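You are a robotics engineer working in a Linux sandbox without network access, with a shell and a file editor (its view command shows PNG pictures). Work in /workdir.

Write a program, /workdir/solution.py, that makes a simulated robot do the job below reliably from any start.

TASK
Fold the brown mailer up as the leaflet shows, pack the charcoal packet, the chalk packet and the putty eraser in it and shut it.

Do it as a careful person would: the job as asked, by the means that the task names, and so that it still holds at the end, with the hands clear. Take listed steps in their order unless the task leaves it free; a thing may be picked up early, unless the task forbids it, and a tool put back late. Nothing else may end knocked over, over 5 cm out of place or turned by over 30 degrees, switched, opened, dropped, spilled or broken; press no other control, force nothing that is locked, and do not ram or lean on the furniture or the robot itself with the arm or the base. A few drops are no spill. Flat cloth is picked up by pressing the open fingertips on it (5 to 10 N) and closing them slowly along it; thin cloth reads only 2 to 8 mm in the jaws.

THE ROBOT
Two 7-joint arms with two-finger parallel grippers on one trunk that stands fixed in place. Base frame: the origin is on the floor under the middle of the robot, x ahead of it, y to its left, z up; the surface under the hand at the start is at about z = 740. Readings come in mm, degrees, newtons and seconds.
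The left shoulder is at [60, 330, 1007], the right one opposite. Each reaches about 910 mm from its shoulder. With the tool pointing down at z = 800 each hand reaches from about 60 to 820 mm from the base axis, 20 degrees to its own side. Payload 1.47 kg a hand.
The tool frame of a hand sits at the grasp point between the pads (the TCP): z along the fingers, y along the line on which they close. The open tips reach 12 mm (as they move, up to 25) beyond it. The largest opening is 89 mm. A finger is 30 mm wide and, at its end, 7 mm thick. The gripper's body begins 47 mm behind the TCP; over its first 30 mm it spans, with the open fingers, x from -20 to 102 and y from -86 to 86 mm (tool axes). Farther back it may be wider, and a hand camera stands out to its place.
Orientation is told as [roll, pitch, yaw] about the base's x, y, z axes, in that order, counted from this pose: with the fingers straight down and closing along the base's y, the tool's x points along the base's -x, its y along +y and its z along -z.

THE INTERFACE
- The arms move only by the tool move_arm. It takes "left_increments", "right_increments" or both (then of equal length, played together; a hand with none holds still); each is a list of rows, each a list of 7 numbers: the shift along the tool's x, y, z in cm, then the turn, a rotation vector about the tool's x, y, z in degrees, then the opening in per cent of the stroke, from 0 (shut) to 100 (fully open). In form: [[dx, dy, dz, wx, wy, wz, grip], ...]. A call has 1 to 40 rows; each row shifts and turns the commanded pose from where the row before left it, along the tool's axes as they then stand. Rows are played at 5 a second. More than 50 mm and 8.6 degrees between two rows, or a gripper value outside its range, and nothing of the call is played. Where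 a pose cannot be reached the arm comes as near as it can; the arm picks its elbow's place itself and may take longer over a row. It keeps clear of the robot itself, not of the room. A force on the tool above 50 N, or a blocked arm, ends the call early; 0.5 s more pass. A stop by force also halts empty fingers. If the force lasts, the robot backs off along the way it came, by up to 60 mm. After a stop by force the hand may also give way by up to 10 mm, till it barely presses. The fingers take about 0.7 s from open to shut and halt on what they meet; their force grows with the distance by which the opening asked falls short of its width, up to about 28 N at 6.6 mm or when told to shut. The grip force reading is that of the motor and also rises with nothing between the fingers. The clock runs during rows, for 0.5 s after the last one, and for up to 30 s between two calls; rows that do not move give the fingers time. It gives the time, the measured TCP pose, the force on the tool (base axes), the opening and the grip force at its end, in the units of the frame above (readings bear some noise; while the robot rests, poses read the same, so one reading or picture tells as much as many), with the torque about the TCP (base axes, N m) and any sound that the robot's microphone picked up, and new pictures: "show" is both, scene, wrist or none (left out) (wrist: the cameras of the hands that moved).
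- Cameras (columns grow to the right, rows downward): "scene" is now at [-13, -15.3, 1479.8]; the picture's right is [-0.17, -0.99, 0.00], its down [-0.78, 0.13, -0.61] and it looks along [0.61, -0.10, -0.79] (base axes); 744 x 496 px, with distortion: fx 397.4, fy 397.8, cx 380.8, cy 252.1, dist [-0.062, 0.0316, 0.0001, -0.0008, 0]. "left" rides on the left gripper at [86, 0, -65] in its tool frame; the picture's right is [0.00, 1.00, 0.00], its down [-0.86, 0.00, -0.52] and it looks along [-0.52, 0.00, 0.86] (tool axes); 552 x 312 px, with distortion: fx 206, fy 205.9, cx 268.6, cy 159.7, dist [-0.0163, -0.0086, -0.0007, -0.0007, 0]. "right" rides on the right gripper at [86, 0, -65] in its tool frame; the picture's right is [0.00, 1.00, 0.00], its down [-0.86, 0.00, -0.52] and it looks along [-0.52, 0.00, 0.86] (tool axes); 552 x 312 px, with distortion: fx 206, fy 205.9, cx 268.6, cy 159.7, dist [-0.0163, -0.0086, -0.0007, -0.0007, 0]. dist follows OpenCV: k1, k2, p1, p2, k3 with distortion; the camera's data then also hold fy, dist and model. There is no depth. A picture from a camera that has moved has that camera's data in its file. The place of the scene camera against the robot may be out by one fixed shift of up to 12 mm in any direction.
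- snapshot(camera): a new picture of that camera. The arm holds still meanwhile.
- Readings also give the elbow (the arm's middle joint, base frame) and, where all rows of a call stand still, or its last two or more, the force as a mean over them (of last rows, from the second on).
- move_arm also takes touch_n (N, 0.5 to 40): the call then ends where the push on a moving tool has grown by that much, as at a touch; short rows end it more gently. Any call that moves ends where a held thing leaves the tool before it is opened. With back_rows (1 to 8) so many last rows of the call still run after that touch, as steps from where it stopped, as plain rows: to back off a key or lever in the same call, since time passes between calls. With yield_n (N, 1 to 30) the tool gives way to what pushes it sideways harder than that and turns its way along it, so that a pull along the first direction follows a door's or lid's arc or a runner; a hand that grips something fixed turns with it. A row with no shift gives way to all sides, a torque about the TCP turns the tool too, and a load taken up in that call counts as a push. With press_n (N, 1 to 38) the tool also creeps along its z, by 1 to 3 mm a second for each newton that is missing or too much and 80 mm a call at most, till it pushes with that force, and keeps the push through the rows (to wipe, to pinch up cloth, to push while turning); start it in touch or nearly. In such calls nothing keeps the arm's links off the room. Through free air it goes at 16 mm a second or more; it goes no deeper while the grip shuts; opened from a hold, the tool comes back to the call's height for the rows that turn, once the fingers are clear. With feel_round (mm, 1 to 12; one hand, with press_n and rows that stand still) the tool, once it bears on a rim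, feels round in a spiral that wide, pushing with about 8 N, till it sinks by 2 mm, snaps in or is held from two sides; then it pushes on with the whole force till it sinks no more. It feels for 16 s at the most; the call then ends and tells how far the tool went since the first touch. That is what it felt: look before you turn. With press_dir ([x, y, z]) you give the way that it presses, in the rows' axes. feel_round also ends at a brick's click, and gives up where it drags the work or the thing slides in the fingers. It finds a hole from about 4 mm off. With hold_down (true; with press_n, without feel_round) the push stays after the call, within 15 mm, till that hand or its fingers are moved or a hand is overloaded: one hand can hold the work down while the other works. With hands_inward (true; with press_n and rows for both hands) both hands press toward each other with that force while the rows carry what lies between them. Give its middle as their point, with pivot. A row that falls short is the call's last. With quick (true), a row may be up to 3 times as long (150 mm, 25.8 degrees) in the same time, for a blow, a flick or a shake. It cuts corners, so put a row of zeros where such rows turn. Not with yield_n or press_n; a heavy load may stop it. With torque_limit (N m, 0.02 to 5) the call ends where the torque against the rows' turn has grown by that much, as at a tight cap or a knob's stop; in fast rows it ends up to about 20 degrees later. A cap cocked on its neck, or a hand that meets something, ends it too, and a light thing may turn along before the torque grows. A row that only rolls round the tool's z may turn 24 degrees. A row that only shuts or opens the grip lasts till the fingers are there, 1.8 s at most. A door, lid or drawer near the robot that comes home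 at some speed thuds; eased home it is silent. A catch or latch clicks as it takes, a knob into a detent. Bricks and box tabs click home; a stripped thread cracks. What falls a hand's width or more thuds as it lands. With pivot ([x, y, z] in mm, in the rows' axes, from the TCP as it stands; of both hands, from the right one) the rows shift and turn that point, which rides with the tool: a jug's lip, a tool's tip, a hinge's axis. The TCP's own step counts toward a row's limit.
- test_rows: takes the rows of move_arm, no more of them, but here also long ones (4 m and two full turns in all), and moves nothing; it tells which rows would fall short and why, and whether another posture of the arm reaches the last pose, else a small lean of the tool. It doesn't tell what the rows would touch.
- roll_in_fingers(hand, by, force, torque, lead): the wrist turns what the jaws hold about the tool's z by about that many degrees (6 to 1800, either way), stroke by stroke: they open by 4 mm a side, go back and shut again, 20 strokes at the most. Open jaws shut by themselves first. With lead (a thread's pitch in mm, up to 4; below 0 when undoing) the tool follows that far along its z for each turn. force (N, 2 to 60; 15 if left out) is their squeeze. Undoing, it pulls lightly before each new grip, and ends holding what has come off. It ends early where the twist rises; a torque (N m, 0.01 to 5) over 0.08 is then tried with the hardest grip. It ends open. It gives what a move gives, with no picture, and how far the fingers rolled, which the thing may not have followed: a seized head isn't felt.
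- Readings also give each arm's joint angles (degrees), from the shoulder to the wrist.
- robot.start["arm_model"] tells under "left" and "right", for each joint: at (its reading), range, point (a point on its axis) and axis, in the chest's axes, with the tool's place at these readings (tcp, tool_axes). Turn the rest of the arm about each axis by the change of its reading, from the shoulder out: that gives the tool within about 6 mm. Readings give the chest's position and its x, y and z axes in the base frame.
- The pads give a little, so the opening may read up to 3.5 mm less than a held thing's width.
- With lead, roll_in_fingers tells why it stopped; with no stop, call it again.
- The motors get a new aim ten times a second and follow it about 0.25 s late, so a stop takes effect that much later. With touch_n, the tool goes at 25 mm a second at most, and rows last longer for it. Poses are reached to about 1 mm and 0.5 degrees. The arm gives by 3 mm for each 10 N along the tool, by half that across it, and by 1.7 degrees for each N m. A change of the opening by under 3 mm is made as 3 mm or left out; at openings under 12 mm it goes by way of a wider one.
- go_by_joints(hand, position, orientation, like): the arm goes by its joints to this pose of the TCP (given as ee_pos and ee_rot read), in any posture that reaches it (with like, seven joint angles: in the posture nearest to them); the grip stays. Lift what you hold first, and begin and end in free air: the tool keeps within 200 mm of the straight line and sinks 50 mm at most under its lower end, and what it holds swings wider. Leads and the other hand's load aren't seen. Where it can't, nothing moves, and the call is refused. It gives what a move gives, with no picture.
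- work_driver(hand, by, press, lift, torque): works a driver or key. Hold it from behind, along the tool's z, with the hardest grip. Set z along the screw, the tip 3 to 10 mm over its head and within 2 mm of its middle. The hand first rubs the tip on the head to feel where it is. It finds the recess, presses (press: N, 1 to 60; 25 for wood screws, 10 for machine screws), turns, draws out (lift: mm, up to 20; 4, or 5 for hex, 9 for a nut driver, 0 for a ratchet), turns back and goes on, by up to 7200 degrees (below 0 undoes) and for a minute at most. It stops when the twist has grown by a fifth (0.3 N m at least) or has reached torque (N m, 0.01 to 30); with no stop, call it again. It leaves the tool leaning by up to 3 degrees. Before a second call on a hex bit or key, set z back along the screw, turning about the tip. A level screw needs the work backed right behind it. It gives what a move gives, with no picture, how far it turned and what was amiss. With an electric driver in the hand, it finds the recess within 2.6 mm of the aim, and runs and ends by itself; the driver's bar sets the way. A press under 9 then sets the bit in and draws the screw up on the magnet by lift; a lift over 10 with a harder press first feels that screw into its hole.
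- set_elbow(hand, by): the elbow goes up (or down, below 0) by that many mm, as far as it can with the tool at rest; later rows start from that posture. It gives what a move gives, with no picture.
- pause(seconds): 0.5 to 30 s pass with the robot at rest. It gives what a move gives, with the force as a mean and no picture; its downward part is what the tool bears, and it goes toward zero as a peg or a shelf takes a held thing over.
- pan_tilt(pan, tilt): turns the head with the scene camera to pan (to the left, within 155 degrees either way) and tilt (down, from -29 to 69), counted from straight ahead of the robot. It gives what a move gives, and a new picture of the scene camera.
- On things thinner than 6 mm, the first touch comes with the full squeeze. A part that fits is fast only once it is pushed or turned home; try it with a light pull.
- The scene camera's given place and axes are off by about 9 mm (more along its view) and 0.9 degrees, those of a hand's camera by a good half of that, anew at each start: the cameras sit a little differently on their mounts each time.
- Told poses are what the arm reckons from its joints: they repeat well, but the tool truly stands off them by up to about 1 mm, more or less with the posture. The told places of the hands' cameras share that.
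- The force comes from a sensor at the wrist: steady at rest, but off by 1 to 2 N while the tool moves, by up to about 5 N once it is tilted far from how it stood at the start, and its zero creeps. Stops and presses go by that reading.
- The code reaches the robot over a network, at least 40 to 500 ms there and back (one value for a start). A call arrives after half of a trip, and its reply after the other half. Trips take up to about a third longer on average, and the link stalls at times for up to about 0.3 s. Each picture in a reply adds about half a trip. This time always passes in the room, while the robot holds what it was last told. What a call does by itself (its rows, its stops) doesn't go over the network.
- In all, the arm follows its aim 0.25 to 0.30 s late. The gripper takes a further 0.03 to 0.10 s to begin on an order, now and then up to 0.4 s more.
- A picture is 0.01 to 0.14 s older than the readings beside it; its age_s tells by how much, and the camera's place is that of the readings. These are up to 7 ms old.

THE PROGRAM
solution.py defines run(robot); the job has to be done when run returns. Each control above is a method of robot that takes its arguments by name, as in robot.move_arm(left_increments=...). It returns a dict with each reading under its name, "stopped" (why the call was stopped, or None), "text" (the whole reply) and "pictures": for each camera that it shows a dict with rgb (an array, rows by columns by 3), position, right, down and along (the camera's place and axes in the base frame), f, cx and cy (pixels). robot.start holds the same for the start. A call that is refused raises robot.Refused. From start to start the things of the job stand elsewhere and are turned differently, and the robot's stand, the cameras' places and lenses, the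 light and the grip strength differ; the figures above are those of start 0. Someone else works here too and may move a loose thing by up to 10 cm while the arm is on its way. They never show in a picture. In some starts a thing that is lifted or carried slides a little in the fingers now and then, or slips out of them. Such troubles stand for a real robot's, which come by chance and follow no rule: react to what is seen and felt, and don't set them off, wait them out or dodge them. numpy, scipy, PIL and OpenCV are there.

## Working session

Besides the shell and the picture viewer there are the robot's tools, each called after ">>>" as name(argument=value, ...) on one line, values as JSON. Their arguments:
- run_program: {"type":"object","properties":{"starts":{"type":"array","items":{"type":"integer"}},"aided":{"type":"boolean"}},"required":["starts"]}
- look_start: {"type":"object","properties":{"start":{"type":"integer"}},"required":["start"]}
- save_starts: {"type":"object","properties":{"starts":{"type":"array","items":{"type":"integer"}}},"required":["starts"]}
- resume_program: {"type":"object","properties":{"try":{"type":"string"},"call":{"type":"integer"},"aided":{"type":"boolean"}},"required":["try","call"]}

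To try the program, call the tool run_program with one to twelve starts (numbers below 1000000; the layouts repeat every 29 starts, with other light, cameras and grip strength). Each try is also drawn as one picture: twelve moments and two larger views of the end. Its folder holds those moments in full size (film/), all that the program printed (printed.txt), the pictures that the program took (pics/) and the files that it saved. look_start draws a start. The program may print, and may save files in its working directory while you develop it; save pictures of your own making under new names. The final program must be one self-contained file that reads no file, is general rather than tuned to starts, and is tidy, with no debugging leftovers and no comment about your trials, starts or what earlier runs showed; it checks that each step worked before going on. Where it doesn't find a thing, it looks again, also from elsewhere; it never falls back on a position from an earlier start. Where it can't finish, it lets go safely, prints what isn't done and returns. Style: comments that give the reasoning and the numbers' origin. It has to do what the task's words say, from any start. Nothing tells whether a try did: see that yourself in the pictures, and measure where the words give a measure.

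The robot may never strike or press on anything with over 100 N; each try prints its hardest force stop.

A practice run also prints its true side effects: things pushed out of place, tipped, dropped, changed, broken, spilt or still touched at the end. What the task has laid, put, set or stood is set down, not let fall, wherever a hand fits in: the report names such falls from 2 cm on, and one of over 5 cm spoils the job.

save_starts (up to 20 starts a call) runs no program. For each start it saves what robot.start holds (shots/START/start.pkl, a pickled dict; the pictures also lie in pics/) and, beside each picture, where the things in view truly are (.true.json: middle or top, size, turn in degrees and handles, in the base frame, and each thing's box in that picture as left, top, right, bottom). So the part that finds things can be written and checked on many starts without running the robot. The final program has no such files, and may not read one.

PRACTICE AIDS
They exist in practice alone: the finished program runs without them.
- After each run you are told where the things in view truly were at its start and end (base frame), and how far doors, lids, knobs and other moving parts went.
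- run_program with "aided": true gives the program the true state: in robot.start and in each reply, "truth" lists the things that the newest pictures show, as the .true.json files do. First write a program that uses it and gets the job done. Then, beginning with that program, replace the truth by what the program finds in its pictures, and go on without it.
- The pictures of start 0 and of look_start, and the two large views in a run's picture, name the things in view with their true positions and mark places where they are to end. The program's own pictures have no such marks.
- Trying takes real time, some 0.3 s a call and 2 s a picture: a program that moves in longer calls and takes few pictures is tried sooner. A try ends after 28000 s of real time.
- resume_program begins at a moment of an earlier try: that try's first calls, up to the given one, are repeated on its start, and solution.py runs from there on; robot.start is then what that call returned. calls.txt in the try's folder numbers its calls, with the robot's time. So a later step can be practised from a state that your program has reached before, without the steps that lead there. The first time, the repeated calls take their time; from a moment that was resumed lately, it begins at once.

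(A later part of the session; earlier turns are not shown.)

>>> resume_program(try="runs/055_start27", call=198, aided=true)

```text
start 27: the program ran to its end; ended at 568 s after 43 calls; force stops 0; side effects: charcoal packet was let fall 2 cm into its place; picture: runs/057_start27/film.png
truly, at the start (base frame, mm): brown mailer middle [489.0, 147.0, 741.0], turned -90.0 degrees; charcoal packet middle [591.0, -275.0, 757.0], turned -101.0 degrees; brown mailer inside top [493.0, 147.0, 743.0], turned -90.0 degrees; chalk packet middle [507.0, -254.0, 757.0], turned -104.0 degrees; putty eraser middle [428.0, -234.0, 757.0], turned -107.0 degrees; brown mailer back wall middle [577.0, 147.0, 741.0], turned to -0.0 degrees (shut 90.0, open 0.0); brown mailer left back ear middle [575.0, 260.0, 741.0], turned to 0.0 degrees (shut 90.0, open 0.0); brown mailer left outer wall middle [489.0, 277.0, 741.0], turned to -0.0 degrees (shut 90.0, open 0.0); brown mailer lid middle [663.0, 147.0, 741.0], turned to -0.0 degrees (shut 90.0, open 0.0); brown mailer left lid wing middle [662.0, 256.0, 741.0], turned to 0.0 degrees (shut 90.0, open 0.0); brown mailer left wall top middle [489.0, 317.0, 741.0], turned to 0.0 degrees (shut 90.0, open 0.0); brown mailer front wall middle [401.0, 147.0, 741.0], turned to -0.0 degrees (shut 90.0, open 0.0); brown mailer right back ear middle [575.0, 35.0, 741.0], turned to 0.0 degrees (shut 90.0, open 0.0); brown mailer left front ear middle [402.0, 260.0, 741.0], turned to -0.0 degrees (shut 90.0, open 0.0); brown mailer right outer wall middle [488.0, 17.0, 741.0], turned to -0.0 degrees (shut 90.0, open 0.0); brown mailer left inner wall middle [489.0, 356.0, 741.0], turned to 0.0 degrees (shut 90.0,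 open 0.0)
truly, at the end (base frame, mm): brown mailer middle [472.0, 147.0, 741.0], turned -86.0 degrees; charcoal packet middle [453.0, 149.0, 783.0], turned -89.0 degrees; brown mailer inside top [476.0, 148.0, 743.0], turned -86.0 degrees; chalk packet middle [474.0, 148.0, 751.0], turned 3.0 degrees; brown mailer tuck flap middle [530.0, 151.0, 947.0], turned to 0.5 degrees (shut 90.0, open 0.0); brown mailer lid middle [527.0, 151.0, 864.0], turned to -1.5 degrees (shut 90.0, open 0.0); brown mailer left lid wing middle [520.0, 259.0, 863.0], turned to 0.1 degrees (shut 90.0, open 0.0); brown mailer front wall middle [421.0, 144.0, 778.0], turned to 90.3 degrees (shut 90.0, open 0.0); brown mailer left wall top middle [466.0, 237.0, 815.0], turned to 80.4 degrees (shut 90.0, open 0.0); brown mailer right wall top middle [477.0, 57.0, 815.0], turned to 83.1 degrees (shut 90.0, open 0.0); brown mailer right lid wing middle [534.0, 42.0, 863.0], turned to -1.2 degrees (shut 90.0, open 0.0); brown mailer left front ear middle [438.0, 236.0, 776.0], turned to 89.5 degrees (shut 90.0, open 0.0); brown mailer left inner wall middle [467.0, 234.0, 780.0], turned to 99.0 degrees (shut 90.0, open 0.0); brown mailer right front ear middle [449.0, 56.0, 776.0], turned to 89.5 degrees (shut 90.0, open 0.0); brown mailer right inner wall middle [477.0, 61.0, 780.0], turned to 96.3 degrees (shut 90.0, open 0.0); brown mailer back wall middle [524.0, 151.0, 778.0], turned to 89.1 degrees (shut 90.0, open 0.0)
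truly, parts that move: brown mailer back wall turns from 90 (shut) to 0 (open) degrees: -0 at the start, -0 to 89.1 on the way, 89.1 at the end; brown mailer left back ear turns from 90 (shut) to 0 (open) degrees: 0 at the start, 0 to 89.5 on the way, 89.5 at the end; brown mailer left outer wall turns from 90 (shut) to 0 (open) degrees: -0 at the start, -0 to 89.7 on the way, 89.7 at the end; brown mailer lid turns from 90 (shut) to 0 (open) degrees: -0 at the start, -2.6 to 0.5 on the way, -1.5 at the end; brown mailer left lid wing turns from 90 (shut) to 0 (open) degrees: 0 at the start, 0 to 0.1 on the way, 0.1 at the end; brown mailer left wall top turns from 90 (shut) to 0 (open) degrees: 0 at the start, 0 to 80.4 on the way, 80.4 at the end; brown mailer front wall turns from 90 (shut) to 0 (open) degrees: -0 at the start, -0 to 90.7 on the way, 90.3 at the end; brown mailer right back ear turns from 90 (shut) to 0 (open) degrees: 0 at the start, 0 to 89.5 on the way, 89.5 at the end
[1] start r:[480.  -61.7 901. ] F[-0.4  0.   0.3] l:[463.7 349.4 904.6] F[0.  0.2 0.5] LO=90 RO=90 LBe=90 LFe=90 RFe=90 LT=80.3 RT=83.1 LI=99.1 RI=96.3 [468. 149. 741.]
chalk packet -106.46281667591683
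posture [-59.   34.1  84.2 118.3 -45.1  74.  -30.2] 0.1
[7] grip 49.9 19.0 r:[404.2  21.5  16.1] F[-0.3  0.  -0.5] B=89 F=89 LO=90 Lid=0 Tuck=0 LFe=90 LT=80.3 LI=99.1 [0. 0. 1.]
[9] up r:[404.1  21.1 146.5] F[-0.3  0.1 -0.5] B=89 F=89 LO=90 Lid=0 Tuck=0 LFe=90 LT=80.3 LI=99.1 [0. 0. 1.]
[12] set r:[0.3 2.7 7.4] F[-0.1 -0.2  0. ] B=89 F=89 LO=90 RO=90 RBe=90 LFe=90 RFe=90 LT=80.3 RT=83.1 LI=99.1 RI=96.3 [0. 0. 1.]
[15] out r:[ -0.3 -44.6 150. ] F[-0.1 -0.2  0.4] B=89 F=89 Lid=0 Tuck=0 LFe=90 LT=80.3 RT=83.1 LI=99.1 RI=96.3 [0. 0. 1.]
   charcoal packet [428.9 104.7  17. ] -101.0 0
   chalk packet [ 0.1  3.  11. ] 2.0 0
   putty eraser [380.9 -56.4  17. ] -107.0 0
putty eraser -19.46281667591684
posture [-85.6  55.9 112.2 145.8 -65.6  71.3 -97.7] 0.2
[21] grip 51.5 5.5 r:[380.  -56.4  16.9] F[-0.1  0.   0. ] B=89 F=89 LO=90 RO=90 Lid=0 Tuck=0 LFe=90 LT=80.3 LI=99.1 [0. 0. 1.]
[23] up r:[380.6 -56.4 147.4] F[-0.  -0.1 -0.2] B=89 F=89 LO=90 Lid=0 Tuck=0 LFe=90 LT=80.3 LI=99.1 [0. 0. 1.]
[26] set r:[ -0.8 -12.8  23.9] F[-0.  -0.2  0.2] B=89 F=89 LO=90 RO=90 Lid=0 RBe=90 LFe=90 RFe=90 LT=80.3 RT=83.1 LI=99.1 RI=96.3 [0. 0. 1.]
[29] out r:[ -0.5 -45.2 150.9] F[-0.1  0.   0.2] B=89 F=89 Lid=0 Tuck=0 LFe=90 LT=80.3 RT=83.1 LI=99.1 RI=96.3 [0. 0. 1.]
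   charcoal packet [428.9 104.7  17. ] -101.0 0
   chalk packet [ 0.1  3.  11. ] 2.0 0
   putty eraser [ -1.6 -13.9  27. ] -88.0 0
charcoal packet -13.462816675916827
posture [-56.   46.   78.4 105.3 -48.1  71.2 -41.7] 0.0
[35] grip 41.6 5.3 r:[429.4 103.7  13.4] F[-0.2 -0.1  0.2] B=89 F=89 LO=90 Lid=0 Tuck=0 LFe=90 LT=80.3 RT=83.1 LI=99.0 [3.1 2.9 1. ]
[37] up r:[428.9 104.3 144. ] F[-0.3 -0.1 -0.2] B=89 F=89 LO=90 Lid=0 Tuck=0 LFe=90 LT=80.3 RT=83.1 LI=99.0 [3.1 2.9 1. ]
OFF right 14.9 1.0
   > stopped in row 2 (right hand): the force on the tool changed
[40] set r:[  0.4 -13.3  62.8] F[-0.1 -0.2 -0.3] B=89 F=91 LO=90 RO=90 Lid=-2 RBe=90 LFe=90 LT=80.3 RT=83.1 LI=99.0 RI=96.3 [1.2 5.  1. ]
[43] out r:[  0.7 -46.  149.6] F[-0.2  0.   0. ] B=89 F=90 Lid=-2 Tuck=0 LFe=90 RFe=90 LT=80.4 RT=83.1 LI=99.0 RI=96.3 RW=-1 [2.2 3.9 1. ]
   charcoal packet [ -0.6 -15.   43. ] -89.0 0
   chalk packet [ 1.3  6.  11. ] 3.0 0
```

```bash
cd /workdir && head -12 runs/057_start27/printed.txt | cut -c1-200; tail -1 runs/057_start27/calls.txt
```

```text
[1] start r:[480.  -61.7 901. ] F[-0.4  0.   0.3] l:[463.7 349.4 904.6] F[0.  0.2 0.5] LO=90 RO=90 LBe=90 LFe=90 RFe=90 LT=80.3 RT=83.1 LI=99.1 RI=96.3 [468. 149. 741.]
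chalk packet -106.46281667591683
posture [-59.   34.1  84.2 118.3 -45.1  74.  -30.2] 0.1
[7] grip 49.9 19.0 r:[404.2  21.5  16.1] F[-0.3  0.  -0.5] B=89 F=89 LO=90 Lid=0 Tuck=0 LFe=90 LT=80.3 LI=99.1 [0. 0. 1.]
[9] up r:[404.1  21.1 146.5] F[-0.3  0.1 -0.5] B=89 F=89 LO=90 Lid=0 Tuck=0 LFe=90 LT=80.3 LI=99.1 [0. 0. 1.]
[12] set r:[0.3 2.7 7.4] F[-0.1 -0.2  0. ] B=89 F=89 LO=90 RO=90 RBe=90 LFe=90 RFe=90 LT=80.3 RT=83.1 LI=99.1 RI=96.3 [0. 0. 1.]
[15] out r:[ -0.3 -44.6 150. ] F[-0.1 -0.2  0.4] B=89 F=89 Lid=0 Tuck=0 LFe=90 LT=80.3 RT=83.1 LI=99.1 RI=96.3 [0. 0. 1.]
   charcoal packet [428.9 104.7  17. ] -101.0 0
   chalk packet [ 0.1  3.  11. ] 2.0 0
   putty eraser [380.9 -56.4  17. ] -107.0 0
putty eraser -19.46281667591684
posture [-85.6  55.9 112.2 145.8 -65.6  71.3 -97.7] 0.2
241 567.6 s move_arm
```

```bash
cd /workdir && cat mk.sh && cat dev/lib0.py
```

```text
#!/bin/bash
(cat /workdir/dev/lib0.py /workdir/dev/kin.py; sed -n '/^def mirror/,/^def on(/p;/^def lean/,+2p' /workdir/dev/model.py; cat /workdir/dev/steps.py -) > /workdir/solution.py
import numpy as np, cv2, json, pickle, re
from scipy.spatial.transform import Rotation as Rot
np.set_printoptions(precision=1,suppress=True,linewidth=200)
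R0=np.diag([-1.,1.,-1.])
def rot_of(rpy): return Rot.from_euler('xyz',rpy,degrees=True).as_matrix()@R0
def rpy_of(R): return Rot.from_matrix(R@R0).as_euler('xyz',degrees=True)
def Rax(ax,deg):
    ax=np.asarray(ax,float); return Rot.from_rotvec(ax/np.linalg.norm(ax)*np.radians(deg)).as_matrix()
def Rx(d): return Rax([1,0,0],d)
def Ry(d): return Rax([0,1,0],d)
def Rz(d): return Rax([0,0,1],d)
def tipz(w): return -29.9+np.sqrt(55**2-(w/2-9)**2)
def down(camdir):
    """tool pointing down, camera side (tool x) toward this azimuth (deg, in the mailer frame)"""
    return Rz(camdir+180)@R0
PIV={'back wall':(0,51.5),'front wall':(0,-51.5),'left outer wall':(-93.2,0),'right outer wall':(93.2,0),'lid':(0,124.5),'tuck flap':(0,224),
 'left back ear':(-89.9,88.8),'right back ear':(89.9,88.8),'left front ear':(-89.9,-88.7),'right front ear':(89.9,-88.7),'left wall top':(-166.3,0),'right wall top':(166.3,0),
 'left inner wall':(-173,0),'right inner wall':(173,0),'left lid wing':(-82,172.8),'right lid wing':(82,172.8)}
SHORT={'back wall':'B','front wall':'F','left outer wall':'LO','right outer wall':'RO','lid':'Lid','tuck flap':'Tuck','left back ear':'LBe','right back ear':'RBe','left front ear':'LFe','right front ear':'RFe','left wall top':'LT','right wall top':'RT','left inner wall':'LI','right inner wall':'RI','left lid wing':'LW','right lid wing':'RW'}
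class Bot:
    def __init__(s,robot):
        s.r=robot; s.last=robot.start; s.n=0
        if 'arm_model' not in robot.start: robot.start['arm_model']=pickle.load(open('/workdir/shots/27/start.pkl','rb'))['arm_model']; print('no arm model')
        s.w={h:robot.start[h+'_grip_width'] for h in('left','right')}
        s.cmd={h:s.meas(h) for h in s.w}
        s.M=np.eye(3); s.c=np.zeros(3)
    def T(s): return {t['name'].replace('brown mailer ',''):t for t in s.last['truth']}
    def true_frame(s,flat=True):
        T=s.T(); m=T['brown mailer']; A=[(0,0)];B=[m['centre'][:2]]
        for k,p in PIV.items():
            if k in T and (flat or k in('back wall','front wall','left outer wall','right outer wall')): A.append(p);B.append(T[k]['pivot'][:2])
        A=np.array(A,float);B=np.array(B,float);a=A-A.mean(0);b=B-B.mean(0)
        yaw=np.degrees(np.arctan2((a[:,0]*b[:,1]-a[:,1]*b[:,0]).sum(),(a*b).sum())) if len(A)>2 else m['yaw']
        s.M=Rz(yaw); s.c=np.r_[B.mean(0)-s.M[:2,:2]@A.mean(0),740.]
        if flat==True: print('frame',s.c,round(yaw,1))
    def meas(s,h): return np.array(s.last[h+'_ee_pos']),rot_of(s.last[h+'_ee_rot'])
    def P(s,tip,R,w=0,off=(0,0,0)):
        """pose with the point off (tool axes, from the middle of the finger tips) at tip; all in the mailer frame"""
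        Q=s.M@R
        return (s.c+s.M@np.asarray(tip,float)-Q@(np.array(off)+[0,0,tipz(w)]),Q,w)
    def tip(s,h,off=(0,0,0)):
        p,R=s.meas(h); return s.M.T@(p+R@(np.array(off)+[0,0,tipz(s.last[h+'_grip_width'])])-s.c)
    def F(s,h): return s.M.T@np.array(s.last[h+'_contact_force'])
    def counts(s,h,way,step,ang):
        p,R=s.cmd[h]; out=[]
        for q,Q,w in way:
            out.append(int(max(1,np.ceil(np.linalg.norm(q-p)/step-1e-6),np.ceil(np.degrees(Rot.from_matrix(R.T@Q).magnitude())/ang-1e-6)))); p,R=q,Q
        return out
    def rows(s,h,way,ns):
        p,R=s.cmd[h]; out=[]; w0=s.w[h]
        for (q,Q,w),n in zip(way,ns):
            rv=Rot.from_matrix(R.T@Q).as_rotvec(degrees=True); d=(q-p)/n
            for i in range(n):
                out.append([float(x) for x in [*(R.T@d/10),*(rv/n),np.clip((w0+(w-w0)*(i+1)/n)/.889,0,100)]]); R=R@Rot.from_rotvec(rv/n,degrees=True).as_matrix()
            p=q;w0=w
        return out
    def go(s,left=None,right=None,step=45,ang=8,**kw):
        ways={h:([w] if isinstance(w,tuple) else list(w)) for h,w in(('left',left),('right',right)) if w is not None}
        for attempt in range(6):
            ns=np.max([s.counts(h,w,step,ang) for h,w in ways.items()],0)
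            rows={h:s.rows(h,w,ns) for h,w in ways.items()}
            for i in range(0,ns.sum(),40):
                s.last=s.r.move_arm(**{h+'_increments':r[i:i+40] for h,r in rows.items()},**kw); s.n+=1
                if s.last['stopped'] or 'out of reach' in s.last['text']: break
            if 'left the tool' not in (s.last['stopped'] or ''): break
            row=i+int(re.search(r'stopped in row (\d+)',s.last['text'])[1]); k=int(np.searchsorted(np.cumsum(ns),row)); print('   resume',row,s.last['stopped'][:60])
            for h in ways: s.cmd[h]=s.meas(h); s.w[h]=rows[h][row-1][6]*.889; ways[h]=ways[h][k:]
        for h,w in ways.items():
            s.w[h]=w[-1][2]; p,R=s.meas(h)
            e=np.linalg.norm(p-w[-1][0]); ea=np.degrees(Rot.from_matrix(R.T@w[-1][1]).magnitude())
            if s.last['stopped'] or 'press_n' in kw or 'out of reach' in s.last['text']: s.cmd[h]=(p,R)
            else:
                s.cmd[h]=w[-1][:2]
                if e>12 or ea>3: print('OFF',h,round(e,1),round(ea,1))
        s.extra()
        if 'out of reach' in s.last['text']: raise RuntimeError('reach')
        return s.last
    def extra(s):
        for l in s.last['text'].split('\n'):
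            if not l.startswith(('time:','left_','right_','chest','head pan','left joints allow','right joints allow','stops so far')): print('   >',l[:60] if 'as was asked' in l else l[:300])
    def log(s,tag,*hands):
        T=s.T() if 'truth' in s.last else {}
        print(f'[{s.n}]',tag,*[f'{h[0]}:{s.tip(h)} F{s.F(h)}' for h in hands],' '.join(f"{SHORT[k]}={T[k]['now']:.{1 if k.endswith(('top','inner wall')) else 0}f}" for k in SHORT if k in T and abs(T[k]['now'])>=.5), s.M.T@(np.array(T['brown mailer']['centre'])-s.c) if 'brown mailer' in T else '')

    def still(s,h,n=3,**kw): return s.go(**{h:[(*s.cmd[h],s.w[h])]*n},**kw)
    def hold(s,h,n=15,d=(0,0,-1)):
        s.still(h,5,press_n=n,hold_down=True,press_dir=[float(x) for x in s.cmd[h][1].T@s.M@np.array(d,float)])
    def dir(s,h,d): return [float(x) for x in s.cmd[h][1].T@s.M@(np.array(d,float)/np.linalg.norm(d))]
```

```bash
cd /workdir && cat dev/steps.py && cat dev/kin.py
```

```text
MU=np.diag([-1.,1,1]); FY=np.diag([1.,-1,1])
def mir(R,s): return R if s>0 else MU@R@FY
def mp(p,s): return np.array(p,float)*[s,1,1]
HAND={1:'right',-1:'left'}
def hold(b,h,tip,R,w,N,up=(0,0,110),go=True):
    drop=(cloudlow(R,w)); tip=np.array(tip,float)+[0,0,drop]
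    if go: place(b,h,b.P(tip+up,R,w))
    b.go(**{h:[b.P(tip+[0,0,25],R,w),b.P(tip+[0,0,1],R,w)]},step=30)
    kw=dict(press_n=N,hold_down=True,press_dir=b.dir(h,[0,0,-1]))
    b.still(h,6,**kw)
    for i in range(2):
        f=np.array(b.last[h+'_contact_force'])*[1,1,0]
        if np.linalg.norm(f)<2.5: break
        p,Q=b.cmd[h]; b.go(**{h:[(p+.7*f,Q,w)]*4},**kw)
    print('hold',h,b.tip(h),b.F(h))
def cloudlow(R,w): return abs(R[2,0])*12+abs(R[2,1])*(w/2+5)
def away(b,h,d):
    p,Q=b.meas(h); b.cmd[h]=(p,Q); b.go(**{h:[(p+b.M@np.array(x,float),Q,b.w[h]) for x in (d if np.ndim(d)>1 else [d])]},step=30)
def look(b,tag,*hands):
    b.last=b.r.move_arm(**{(hands[0] if hands else 'right')+'_increments':[[0,0,0,0,0,0,b.w[hands[0] if hands else 'right']/.889]]*2},show='both'); b.n+=1; b.log(tag,*hands)
def lift_front(b):
    hold(b,'left',(26,80,3),lean(165,40,0),0,32)
    R=Rx(4)@down(0); off=(0,44.4,0); U=30; h='right'
    P=lambda t,R=R:b.P(t,R,88.9,off)
    place(b,'right',P([U+30,-135,120]))
    b.go(right=[P([U,-133,60]),P([U,-133,6])],show='both'); b.true_frame(2)
    b.go(right=P([U,-130,3]))
    b.go(right=P([U,-130,-4]),touch_n=2,step=1.5); z=b.tip('right',off)[2]; print(z)
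    b.go(right=[P([U,-130,z-.5]),P([U,-113,z-.5])]+[P([U,-51.5-(61.5-a*.08)*np.cos(np.radians(a)),z+(61.5-a*.08)*np.sin(np.radians(a))+.08*a]) for a in range(5,51,5)],step=4); look(b,'lifted',h)
    away(b,h,(0,-40,0)); look(b,'rest',h); b.true_frame(2)
def prebend(b):
    h='right'; hb=np.array([0,51.5,1.5]); U=30; off=(0,-6,0); P=lambda t,a=30:b.P(t,Rx(a)@down(0),0,off)
    b.go(right=[b.P([U,-130,110],Rx(15)@down(0),88.9,(0,44,0)),P([U,-135,110]),P([U,-135,30]),P([U,-130,8]),P([U,-108,8])],step=15); look(b,'under',h)
    pt=lambda be:hb+Rx(-be)@(on(dict(F=35),'F',U,-51.5-55,0)-hb)
    b.go(right=[P(pt(x),30-x/3) for x in range(0,46,5)],step=10); look(b,'prebent',h)
    b.go(right=[P(pt(x),30-x/3) for x in range(40,4,-5)]+[P([U,-140,30])],step=10); look(b,'rest',h)
    away(b,'left',[(0,0,20),(-10,0,70)]); look(b,'rest')
def front(b):
    h='right'; U=30; off=(0,-6,0); P=lambda t,a=30:b.P(t,Rx(a)@down(0),0,off)
    R=lean(160,45,0); b.go(left=b.P((10,30,70),R))
    hold(b,'left',(10,34,3),R,0,25,go=False); look(b,'held',h); b.true_frame(2)
    Rr=lambda a:np.interp(a,[20,130],[30,8]); pt=lambda a:on(dict(F=a),'F',U,-51.5-55,0)
    b.go(right=[P([U,-130,8]),P([U,-108,8])]+[P(pt(a),Rr(a)) for a in range(32,137,8)],step=8); look(b,'over',h)
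    b.last=b.r.pause(seconds=25); b.n+=1
    b.go(right=[P(pt(a),Rr(a)) for a in range(128,50,-12)],step=12); look(b,'rest',h); b.true_frame(2)
    away(b,h,[(0,-15,60),(100,0,140)]); away(b,'left',[(0,0,30),(-80,0,130)])
def back(b):
    hold(b,'right',(185,0,3),lean(0,25,0),88.9,20); look(b,'held'); b.true_frame(2)
    R=lean(180,55,0); pt=lambda a,u=-55:on(dict(B=a),'Tuck',u,248,-8)
    place(b,'left',b.P([-150,255,130],R))
    b.go(left=[b.P([-110,255,16],R),b.P([-62,255,16],R)],step=20); look(b,'under','left')
    b.go(left=[b.P(pt(a),R) for a in range(15,141,5)],step=20); look(b,'over','left')
    b.last=b.r.pause(seconds=25); b.n+=1
    b.go(left=[b.P(pt(a),R) for a in range(130,55,-10)],step=25); away(b,'left',(-120,0,0)); look(b,'rest','left')
def wp(A,k,u,r,n): return on(A,k,u,(51.5+r)*(1 if k=='B' else -1),1.5+n)
def ears(b,s,A=dict(F=78,B=78),wait=0):
    h=HAND[s]
    for k,r,R in (('F',33,Ry(15)@down(-30)),('B',27,Rx(20)@Ry(45)@down(-60))):
        R=mir(R,s); P=lambda u,n,up=0:b.P(mp(wp(A,k,u,r,n),s)+[0,0,up],R)
        if k=='F': place(b,h,P(150,-30,100)); b.go(**{h:[P(135,-30)]},step=30)
        else: b.go(**{h:[P(175,30,40),P(175,-32),P(125,-32)]},step=30)
        b.go(**{h:[P(125,-10),P(122,15),P(108,35),P(85,40),P(66,34)]},step=10); look(b,'ear '+k,h)
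        if wait: b.last=b.r.pause(seconds=wait); b.n+=1
        b.go(**{h:[P(85,42),P(115,42),P(160,42,10)]},step=20); look(b,'rest',h)
def side_lift(b,s):
    h=HAND[s]; R=mir(Ry(4)@down(-90),s); off=(0,-s*44.4,0); P=lambda u,w,v=0:b.P([s*u,v,w],R,88.9,off)
    place(b,h,P(262,120))
    b.go(**{h:[P(258,40),P(256,4)]},step=30); b.go(**{h:P(256,-1.5)},step=3); z=b.tip(h,off)[2]; print(z,b.F(h))
    b.go(**{h:[P(256,z-.5),P(242,z-.5)]+[P(170+72*np.cos(np.radians(a)),z+72*np.sin(np.radians(a))) for a in range(5,61,5)]},step=5); look(b,'lifted',h)
    away(b,h,(s*50,0,0)); look(b,'rest',h)
def side_raise(b,s):
    h=HAND[s]; P=lambda t,a:b.P(mp(t,s),mir(Rx(15)@Ry(a)@down(-90),s),0,(0,s*6,0))
    pt=lambda o,i:on(dict(RO=o,RT=i*.4,RI=i*.6),'RI',218,0,0)
    b.go(**{h:[P([275,0,70],30),P([265,0,8],30),P([232,0,8],30)]},step=15); look(b,'under',h)
    b.go(**{h:[P(pt(o,25),30) for o in range(10,91,10)]},step=12); look(b,'raised',h)
    b.go(**{h:[P(pt(90,i),np.interp(i,[25,85],[30,10])) for i in range(35,86,10)]},step=12); look(b,'level',h)
def press(b,h,N):
    kw=dict(press_n=N,hold_down=True,press_dir=b.dir(h,[0,0,-1])); w=b.w[h]
    b.still(h,6,**kw)
    for i in range(2):
        f=np.array(b.last[h+'_contact_force'])*[1,1,0]
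        if np.linalg.norm(f)<2.5: break
        p,Q=b.cmd[h]; b.go(**{h:[(p+.7*f,Q,w)]*4},**kw)
def ear_pinch(b,s):
    h=HAND[s]; R=mir(Rx(10)@down(-90),s); P=lambda u,w,o:b.P([s*u,2,w],R,o)
    place(b,h,P(110,150,36)); b.go(**{h:[P(95,100,36),P(95,26,36)]},step=20)
    b.go(**{h:[P(90,26,12),P(90,26,0),P(90,26,0)]},step=3); look(b,f'pinched {b.last[h+"_grip_width"]}',h)
    b.go(**{h:[P(90,12,0)]},step=3); look(b,'down',h)
    press(b,h,35); look(b,'pressed',h)
def front_ear(b,s,A,end=(70,27)):
    h=HAND[s]; R=mir(Ry(10)@down(0),s); P=lambda u,n,up=0:b.P(mp(wp(A,'F',u,45,n),s)+[0,0,up],R)
    place(b,h,P(150,-30,100)); b.go(**{h:[P(130,-25)]},step=30)
    b.go(**{h:[P(128,-8),P(126,15),P(115,30),P(95,36),P(*end)]},step=10); look(b,'ear F',h)
    b.last=b.r.pause(seconds=5); b.n+=1
    b.go(**{h:[P(90,34),P(115,34),P(150,34,30)]},step=10); look(b,'rest',h)
def back_ear(b,s,A):
    h=HAND[s]; R=mir(Rx(20)@Ry(45)@down(-60),s); P=lambda u,n,up=0:b.P(mp(wp(A,'B',u,27,n),s)+[0,0,up],R)
    place(b,h,P(200,0,120)); b.go(**{h:[P(185,-32,20),P(128,-30)]},step=30)
    b.go(**{h:[P(126,-10),P(122,12),P(108,30),P(85,36),P(68,32)]},step=10); look(b,'ear B',h)
    b.last=b.r.pause(seconds=5); b.n+=1
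    b.go(**{h:[P(85,36),P(110,32),P(165,32,20),P(200,32,100)]},step=15); look(b,'rest',h)
def SP(b,s,ti,r,lam,uo,fw=15):
    "inner pad corner on the inner wall (turned ti in all) at r; outer pad tip at u=uo"
    a=np.radians(ti-90); c=np.array([90-r*np.cos(a)-1.5*np.sin(a),2,79-r*np.sin(a)+1.5*np.cos(a)])
    o=0 if uo is None else max(0,(uo-c[0])/np.cos(np.radians(lam)))
    return b.P(mp(c,s),mir(Rx(fw)@Ry(lam)@down(-90),s),o,(0,s*o/2,0))
def side_roll(b,s):
    h=HAND[s]; P=lambda *x:SP(b,s,*x)
    b.go(**{h:[P(50,48,30,None)]},step=8); look(b,'50',h)
    b.go(**{h:[P(50,48,30,115)]},step=3); look(b,'open',h)
    for x in ((70,46,30,108),(90,44,25,101),(110,44,18,97),(130,46,10,96),(150,50,3,96)):
        b.go(**{h:[P(*x)]},step=4); look(b,f'{x[0]} w={b.last[h+"_grip_width"]}',h)
        if abs(b.F(h)[2])>25: raise RuntimeError
def TP(b,s,ti,r,lam,uo,fw=15):
    "as SP, for the top crease folded first"
    t=min(ti-10,90); c=on(dict(RO=90,RT=t,RI=ti-t),'RI',173+r,2,0)
    o=0 if uo is None else max(0,(uo-c[0])/np.cos(np.radians(lam)))
    return b.P(mp(c,s),mir(Rx(fw)@Ry(lam)@down(-90),s),o,(0,s*o/2,0))
def side2(b,s,p0=None):
    h=HAND[s]; g=HAND[-s]; P=lambda t,a:b.P(mp(t,s),mir(Rx(15)@Ry(a)@down(-90),s),0,(0,s*6,0))
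    place(b,h,P([280,0,100],45),[P([222,0,48],45),P([150,0,110],35),P([90,0,100],45),P([50,0,90],30),P([87,0,15],0)])
    p,Q=b.meas(g)
    b.go(**{g:(p+[0,0,70],Q,0),h:P([275,0,48],45)},step=10); look(b,'up',g)
    b.go(**{h:P([222,0,48],45)},step=15)
    b.go(**{g:(p-[0,0,1],Q,0)},step=8); look(b,'down',g,h)
    pt=lambda o,t,i,r:on(dict(RO=o,RT=t,RI=i),'RI',173+r,0,0)
    b.go(**{h:[P(pt(o,4,4,np.interp(o,[20,60,90],[55,50,25])),45) for o in (40,60,80,90)]},step=10); look(b,f'90',h)
    P=lambda *x:TP(b,s,*x)
    b.go(**{h:[P(6,25,45,126)]},step=3)
    b.go(**{h:[P(*x) for x in ((30,25,45,113),(50,25,45,103),(65,26,42,97),(80,28,38,96),(100,33,28,96))]},step=4); look(b,'100',h)
    b.go(**{h:[P(*x) for x in ((120,40,18,96),(135,46,10,96),(150,50,3,96),(160,54,0,96))]},step=4); look(b,'160',h)
    R=mir(Rx(15)@down(-90),s); P=lambda w,o,uo=94.7:b.P([s*(uo-max(o,9.2)/2),2,w],R,o)
    for o in (20,12,0,9.5,30):
        b.go(**{h:P(23,o)},step=2); look(b,f'{b.last[h+"_grip_width"]} {b.last[h+"_grip_force"]}',h)
def pack(b):
    h='right'
    for name,across,lean_,cam,v,top in (('chalk packet',1,12,-90,3,3),('putty eraser',0,12,-90,-13,19),('charcoal packet',1,0,180,-13,35)):
        T=b.goods[name]; W=T['size'][across]; c=b.M.T@(np.array(T['centre'])-b.c); yaw=T['yaw']-np.degrees(np.arctan2(b.M[1,0],b.M[0,0]))
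        Rp=Rx(lean_)@down(cam); t=(yaw+90*across)-(cam+90); t=(t+90)%180-90
        if name=='chalk packet' and t>0: t-=180
        R=Rz(t)@Rp
        lift=12*np.sin(np.radians(lean_)); g=c+[0,0,-3+lift]; put=np.array([0,v,top+5+lift])
        print(name,t)
        place(b,h,b.P(g+[0,0,120],R,W+20),[b.P(g,R,W),b.P(put+[0,-30,130],Rp,W),b.P(put,Rp,W)])
        b.go(right=[b.P(g+[0,0,20],R,W+20)],step=30); b.go(right=b.P(g,R,W+20),step=6)
        b.go(right=[b.P(g,R,W-3)]*3); look(b,f'grip {b.last["right_grip_width"]} {b.last["right_grip_force"]}',h)
        b.go(right=[b.P(g+[0,0,130],R,W-3)],step=25); look(b,'up',h)
        b.go(right=[b.P([0,-45,150],Rp,W-3),b.P([0,min(v,-20) if cam==180 else v,90],Rp,W-3),b.P(put+[0,0,25 if cam==-90 else 8],Rp,W-3)],step=15)
        b.go(right=b.P(put-[0,0,4],Rp,W-3),step=2,touch_n=3); look(b,'set',h)
        p,Q=b.meas(h); b.go(right=[(p,Q,W+6)]*3)
        b.go(right=[b.P([0,v,90],Rp,W+6),b.P([0,-45,150],Rp,W+6)],step=12); look(b,'out',h)
        for k,x in b.T().items():
            if k in b.goods: print('  ',k,b.M.T@(np.array(x['centre'])-b.c),x['yaw'],x['tilt'])
def skew(a): return np.array([[0,-a[2],a[1]],[a[2],0,-a[0]],[-a[1],a[0],0]])
def rotvec(R):
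    v=np.array([R[2,1]-R[1,2],R[0,2]-R[2,0],R[1,0]-R[0,1]])/2; s=np.linalg.norm(v); c=(np.trace(R)-1)/2
    if s<1e-6 and c<0: return Rot.from_matrix(R).as_rotvec()
    return v*(np.arctan2(s,c)/s if s>1e-9 else 1)
class Arm:
    def __init__(s,start,h):
        m=start['arm_model'][h]; C=np.array(start['chest axes']).T; o=np.array(start['chest position'])
        s.h=h; s.side=1 if h=='left' else -1
        s.q0=np.radians(m['at']); s.lim=np.radians(m['range']); s.pt=np.array(m['point'])@C.T+o; ax=np.array(m['axis'])@C.T
        s.ax=ax/np.linalg.norm(ax,axis=1)[:,None]; s.K=np.array([skew(a) for a in s.ax]); s.K2=s.K@s.K
        s.tcp=C@m['tcp']+o; s.R=C@np.array(m['tool_axes']).T
    def fk(s,q):
        d=q-s.q0; E=np.eye(3)+np.sin(d)[:,None,None]*s.K+(1-np.cos(d))[:,None,None]*s.K2
        R=np.eye(3);t=np.zeros(3);P=np.empty((7,3));A=np.empty((7,3))
        for i in range(7):
            P[i]=R@s.pt[i]+t; A[i]=R@s.ax[i]; R=R@E[i]; t=P[i]-R@s.pt[i]
        return R@s.tcp+t,R@s.R,P,A
    def ik(s,p,R,q,iters=40):
        q=q.copy()
        for _ in range(iters):
            x,Q,P,A=s.fk(q); e=np.r_[(p-x)/300,rotvec(R@Q.T)]
            if np.abs(e).max()<1e-3: return q
            J=np.vstack([np.cross(A,x-P).T/300,A.T]); d=J.T@np.linalg.solve(J@J.T+1e-3*np.eye(6),e)
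            q+=d*min(1,.5/np.abs(d).max())
        return None
    def margin(s,q): return np.degrees(np.minimum(q-s.lim[:,0],s.lim[:,1]-q))
    def solutions(s,p,R,n=40):
        rng=np.random.default_rng(0); out=[]
        for _ in range(n):
            q=s.ik(p,R,rng.uniform(s.lim[:,0],s.lim[:,1]))
            if q is None: continue
            q=(q+np.pi)%(2*np.pi)-np.pi
            if s.margin(q).min()>0: out.append(q)
        return out
def posture_cost(a,q):
    x,R,P,A=a.fk(q); m=a.margin(q)
    axis=P[4]-P[0]; axis/=np.linalg.norm(axis); e=P[3]-P[0]; e-=axis*(e@axis)
    up=np.array([0,0,1.])-axis*axis[2]; up/=np.linalg.norm(up); out=np.cross(up,axis)*a.side
    sw=np.degrees(np.arctan2(e@out,e@up))
    return ((sw-45)/25)**2+(np.maximum(0,35-m)**2).sum()/200+(max(0,20-abs(np.degrees(q[1])))/20)**2+(max(0,25-np.degrees(q[5]))/20)**2
def path_cost(a,q,path):
    c=[posture_cost(a,q)]
    for x in path:
        q=a.ik(x[0],x[1],q)
        if q is None: return 1e3
        c.append(posture_cost(a,q))
    return max(c)
def best_posture(a,p,R,now,path=()):
    S=a.solutions(p,R,80)
    q=min(S,key=lambda q:path_cost(a,q,path)+0.05*np.abs(q-now).sum())
    if path: print('posture',np.degrees(q),round(path_cost(a,q,path),1))
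    return q
def place(b,h,pose,path=()):
    b.cmd[h]=b.meas(h) if np.linalg.norm(b.last[h+'_contact_force'])<2 else b.cmd[h]
    a=Arm(b.r.start,h) if not hasattr(b,'arms') else b.arms[h]
    q=best_posture(a,pose[0],pose[1],np.radians(b.last[h+'_joint angles']),path)
    if abs(b.w[h]-pose[2])>1: b.go(**{h:(*b.cmd[h],pose[2])})
    b.last=b.r.go_by_joints(hand=h,position=[float(x) for x in pose[0]],orientation=[float(x) for x in rpy_of(pose[1])],like=[float(x) for x in np.degrees(q)]); b.n+=1
    b.cmd[h]=b.meas(h); b.extra()
    b.cmd[h]=b.meas(h)
```

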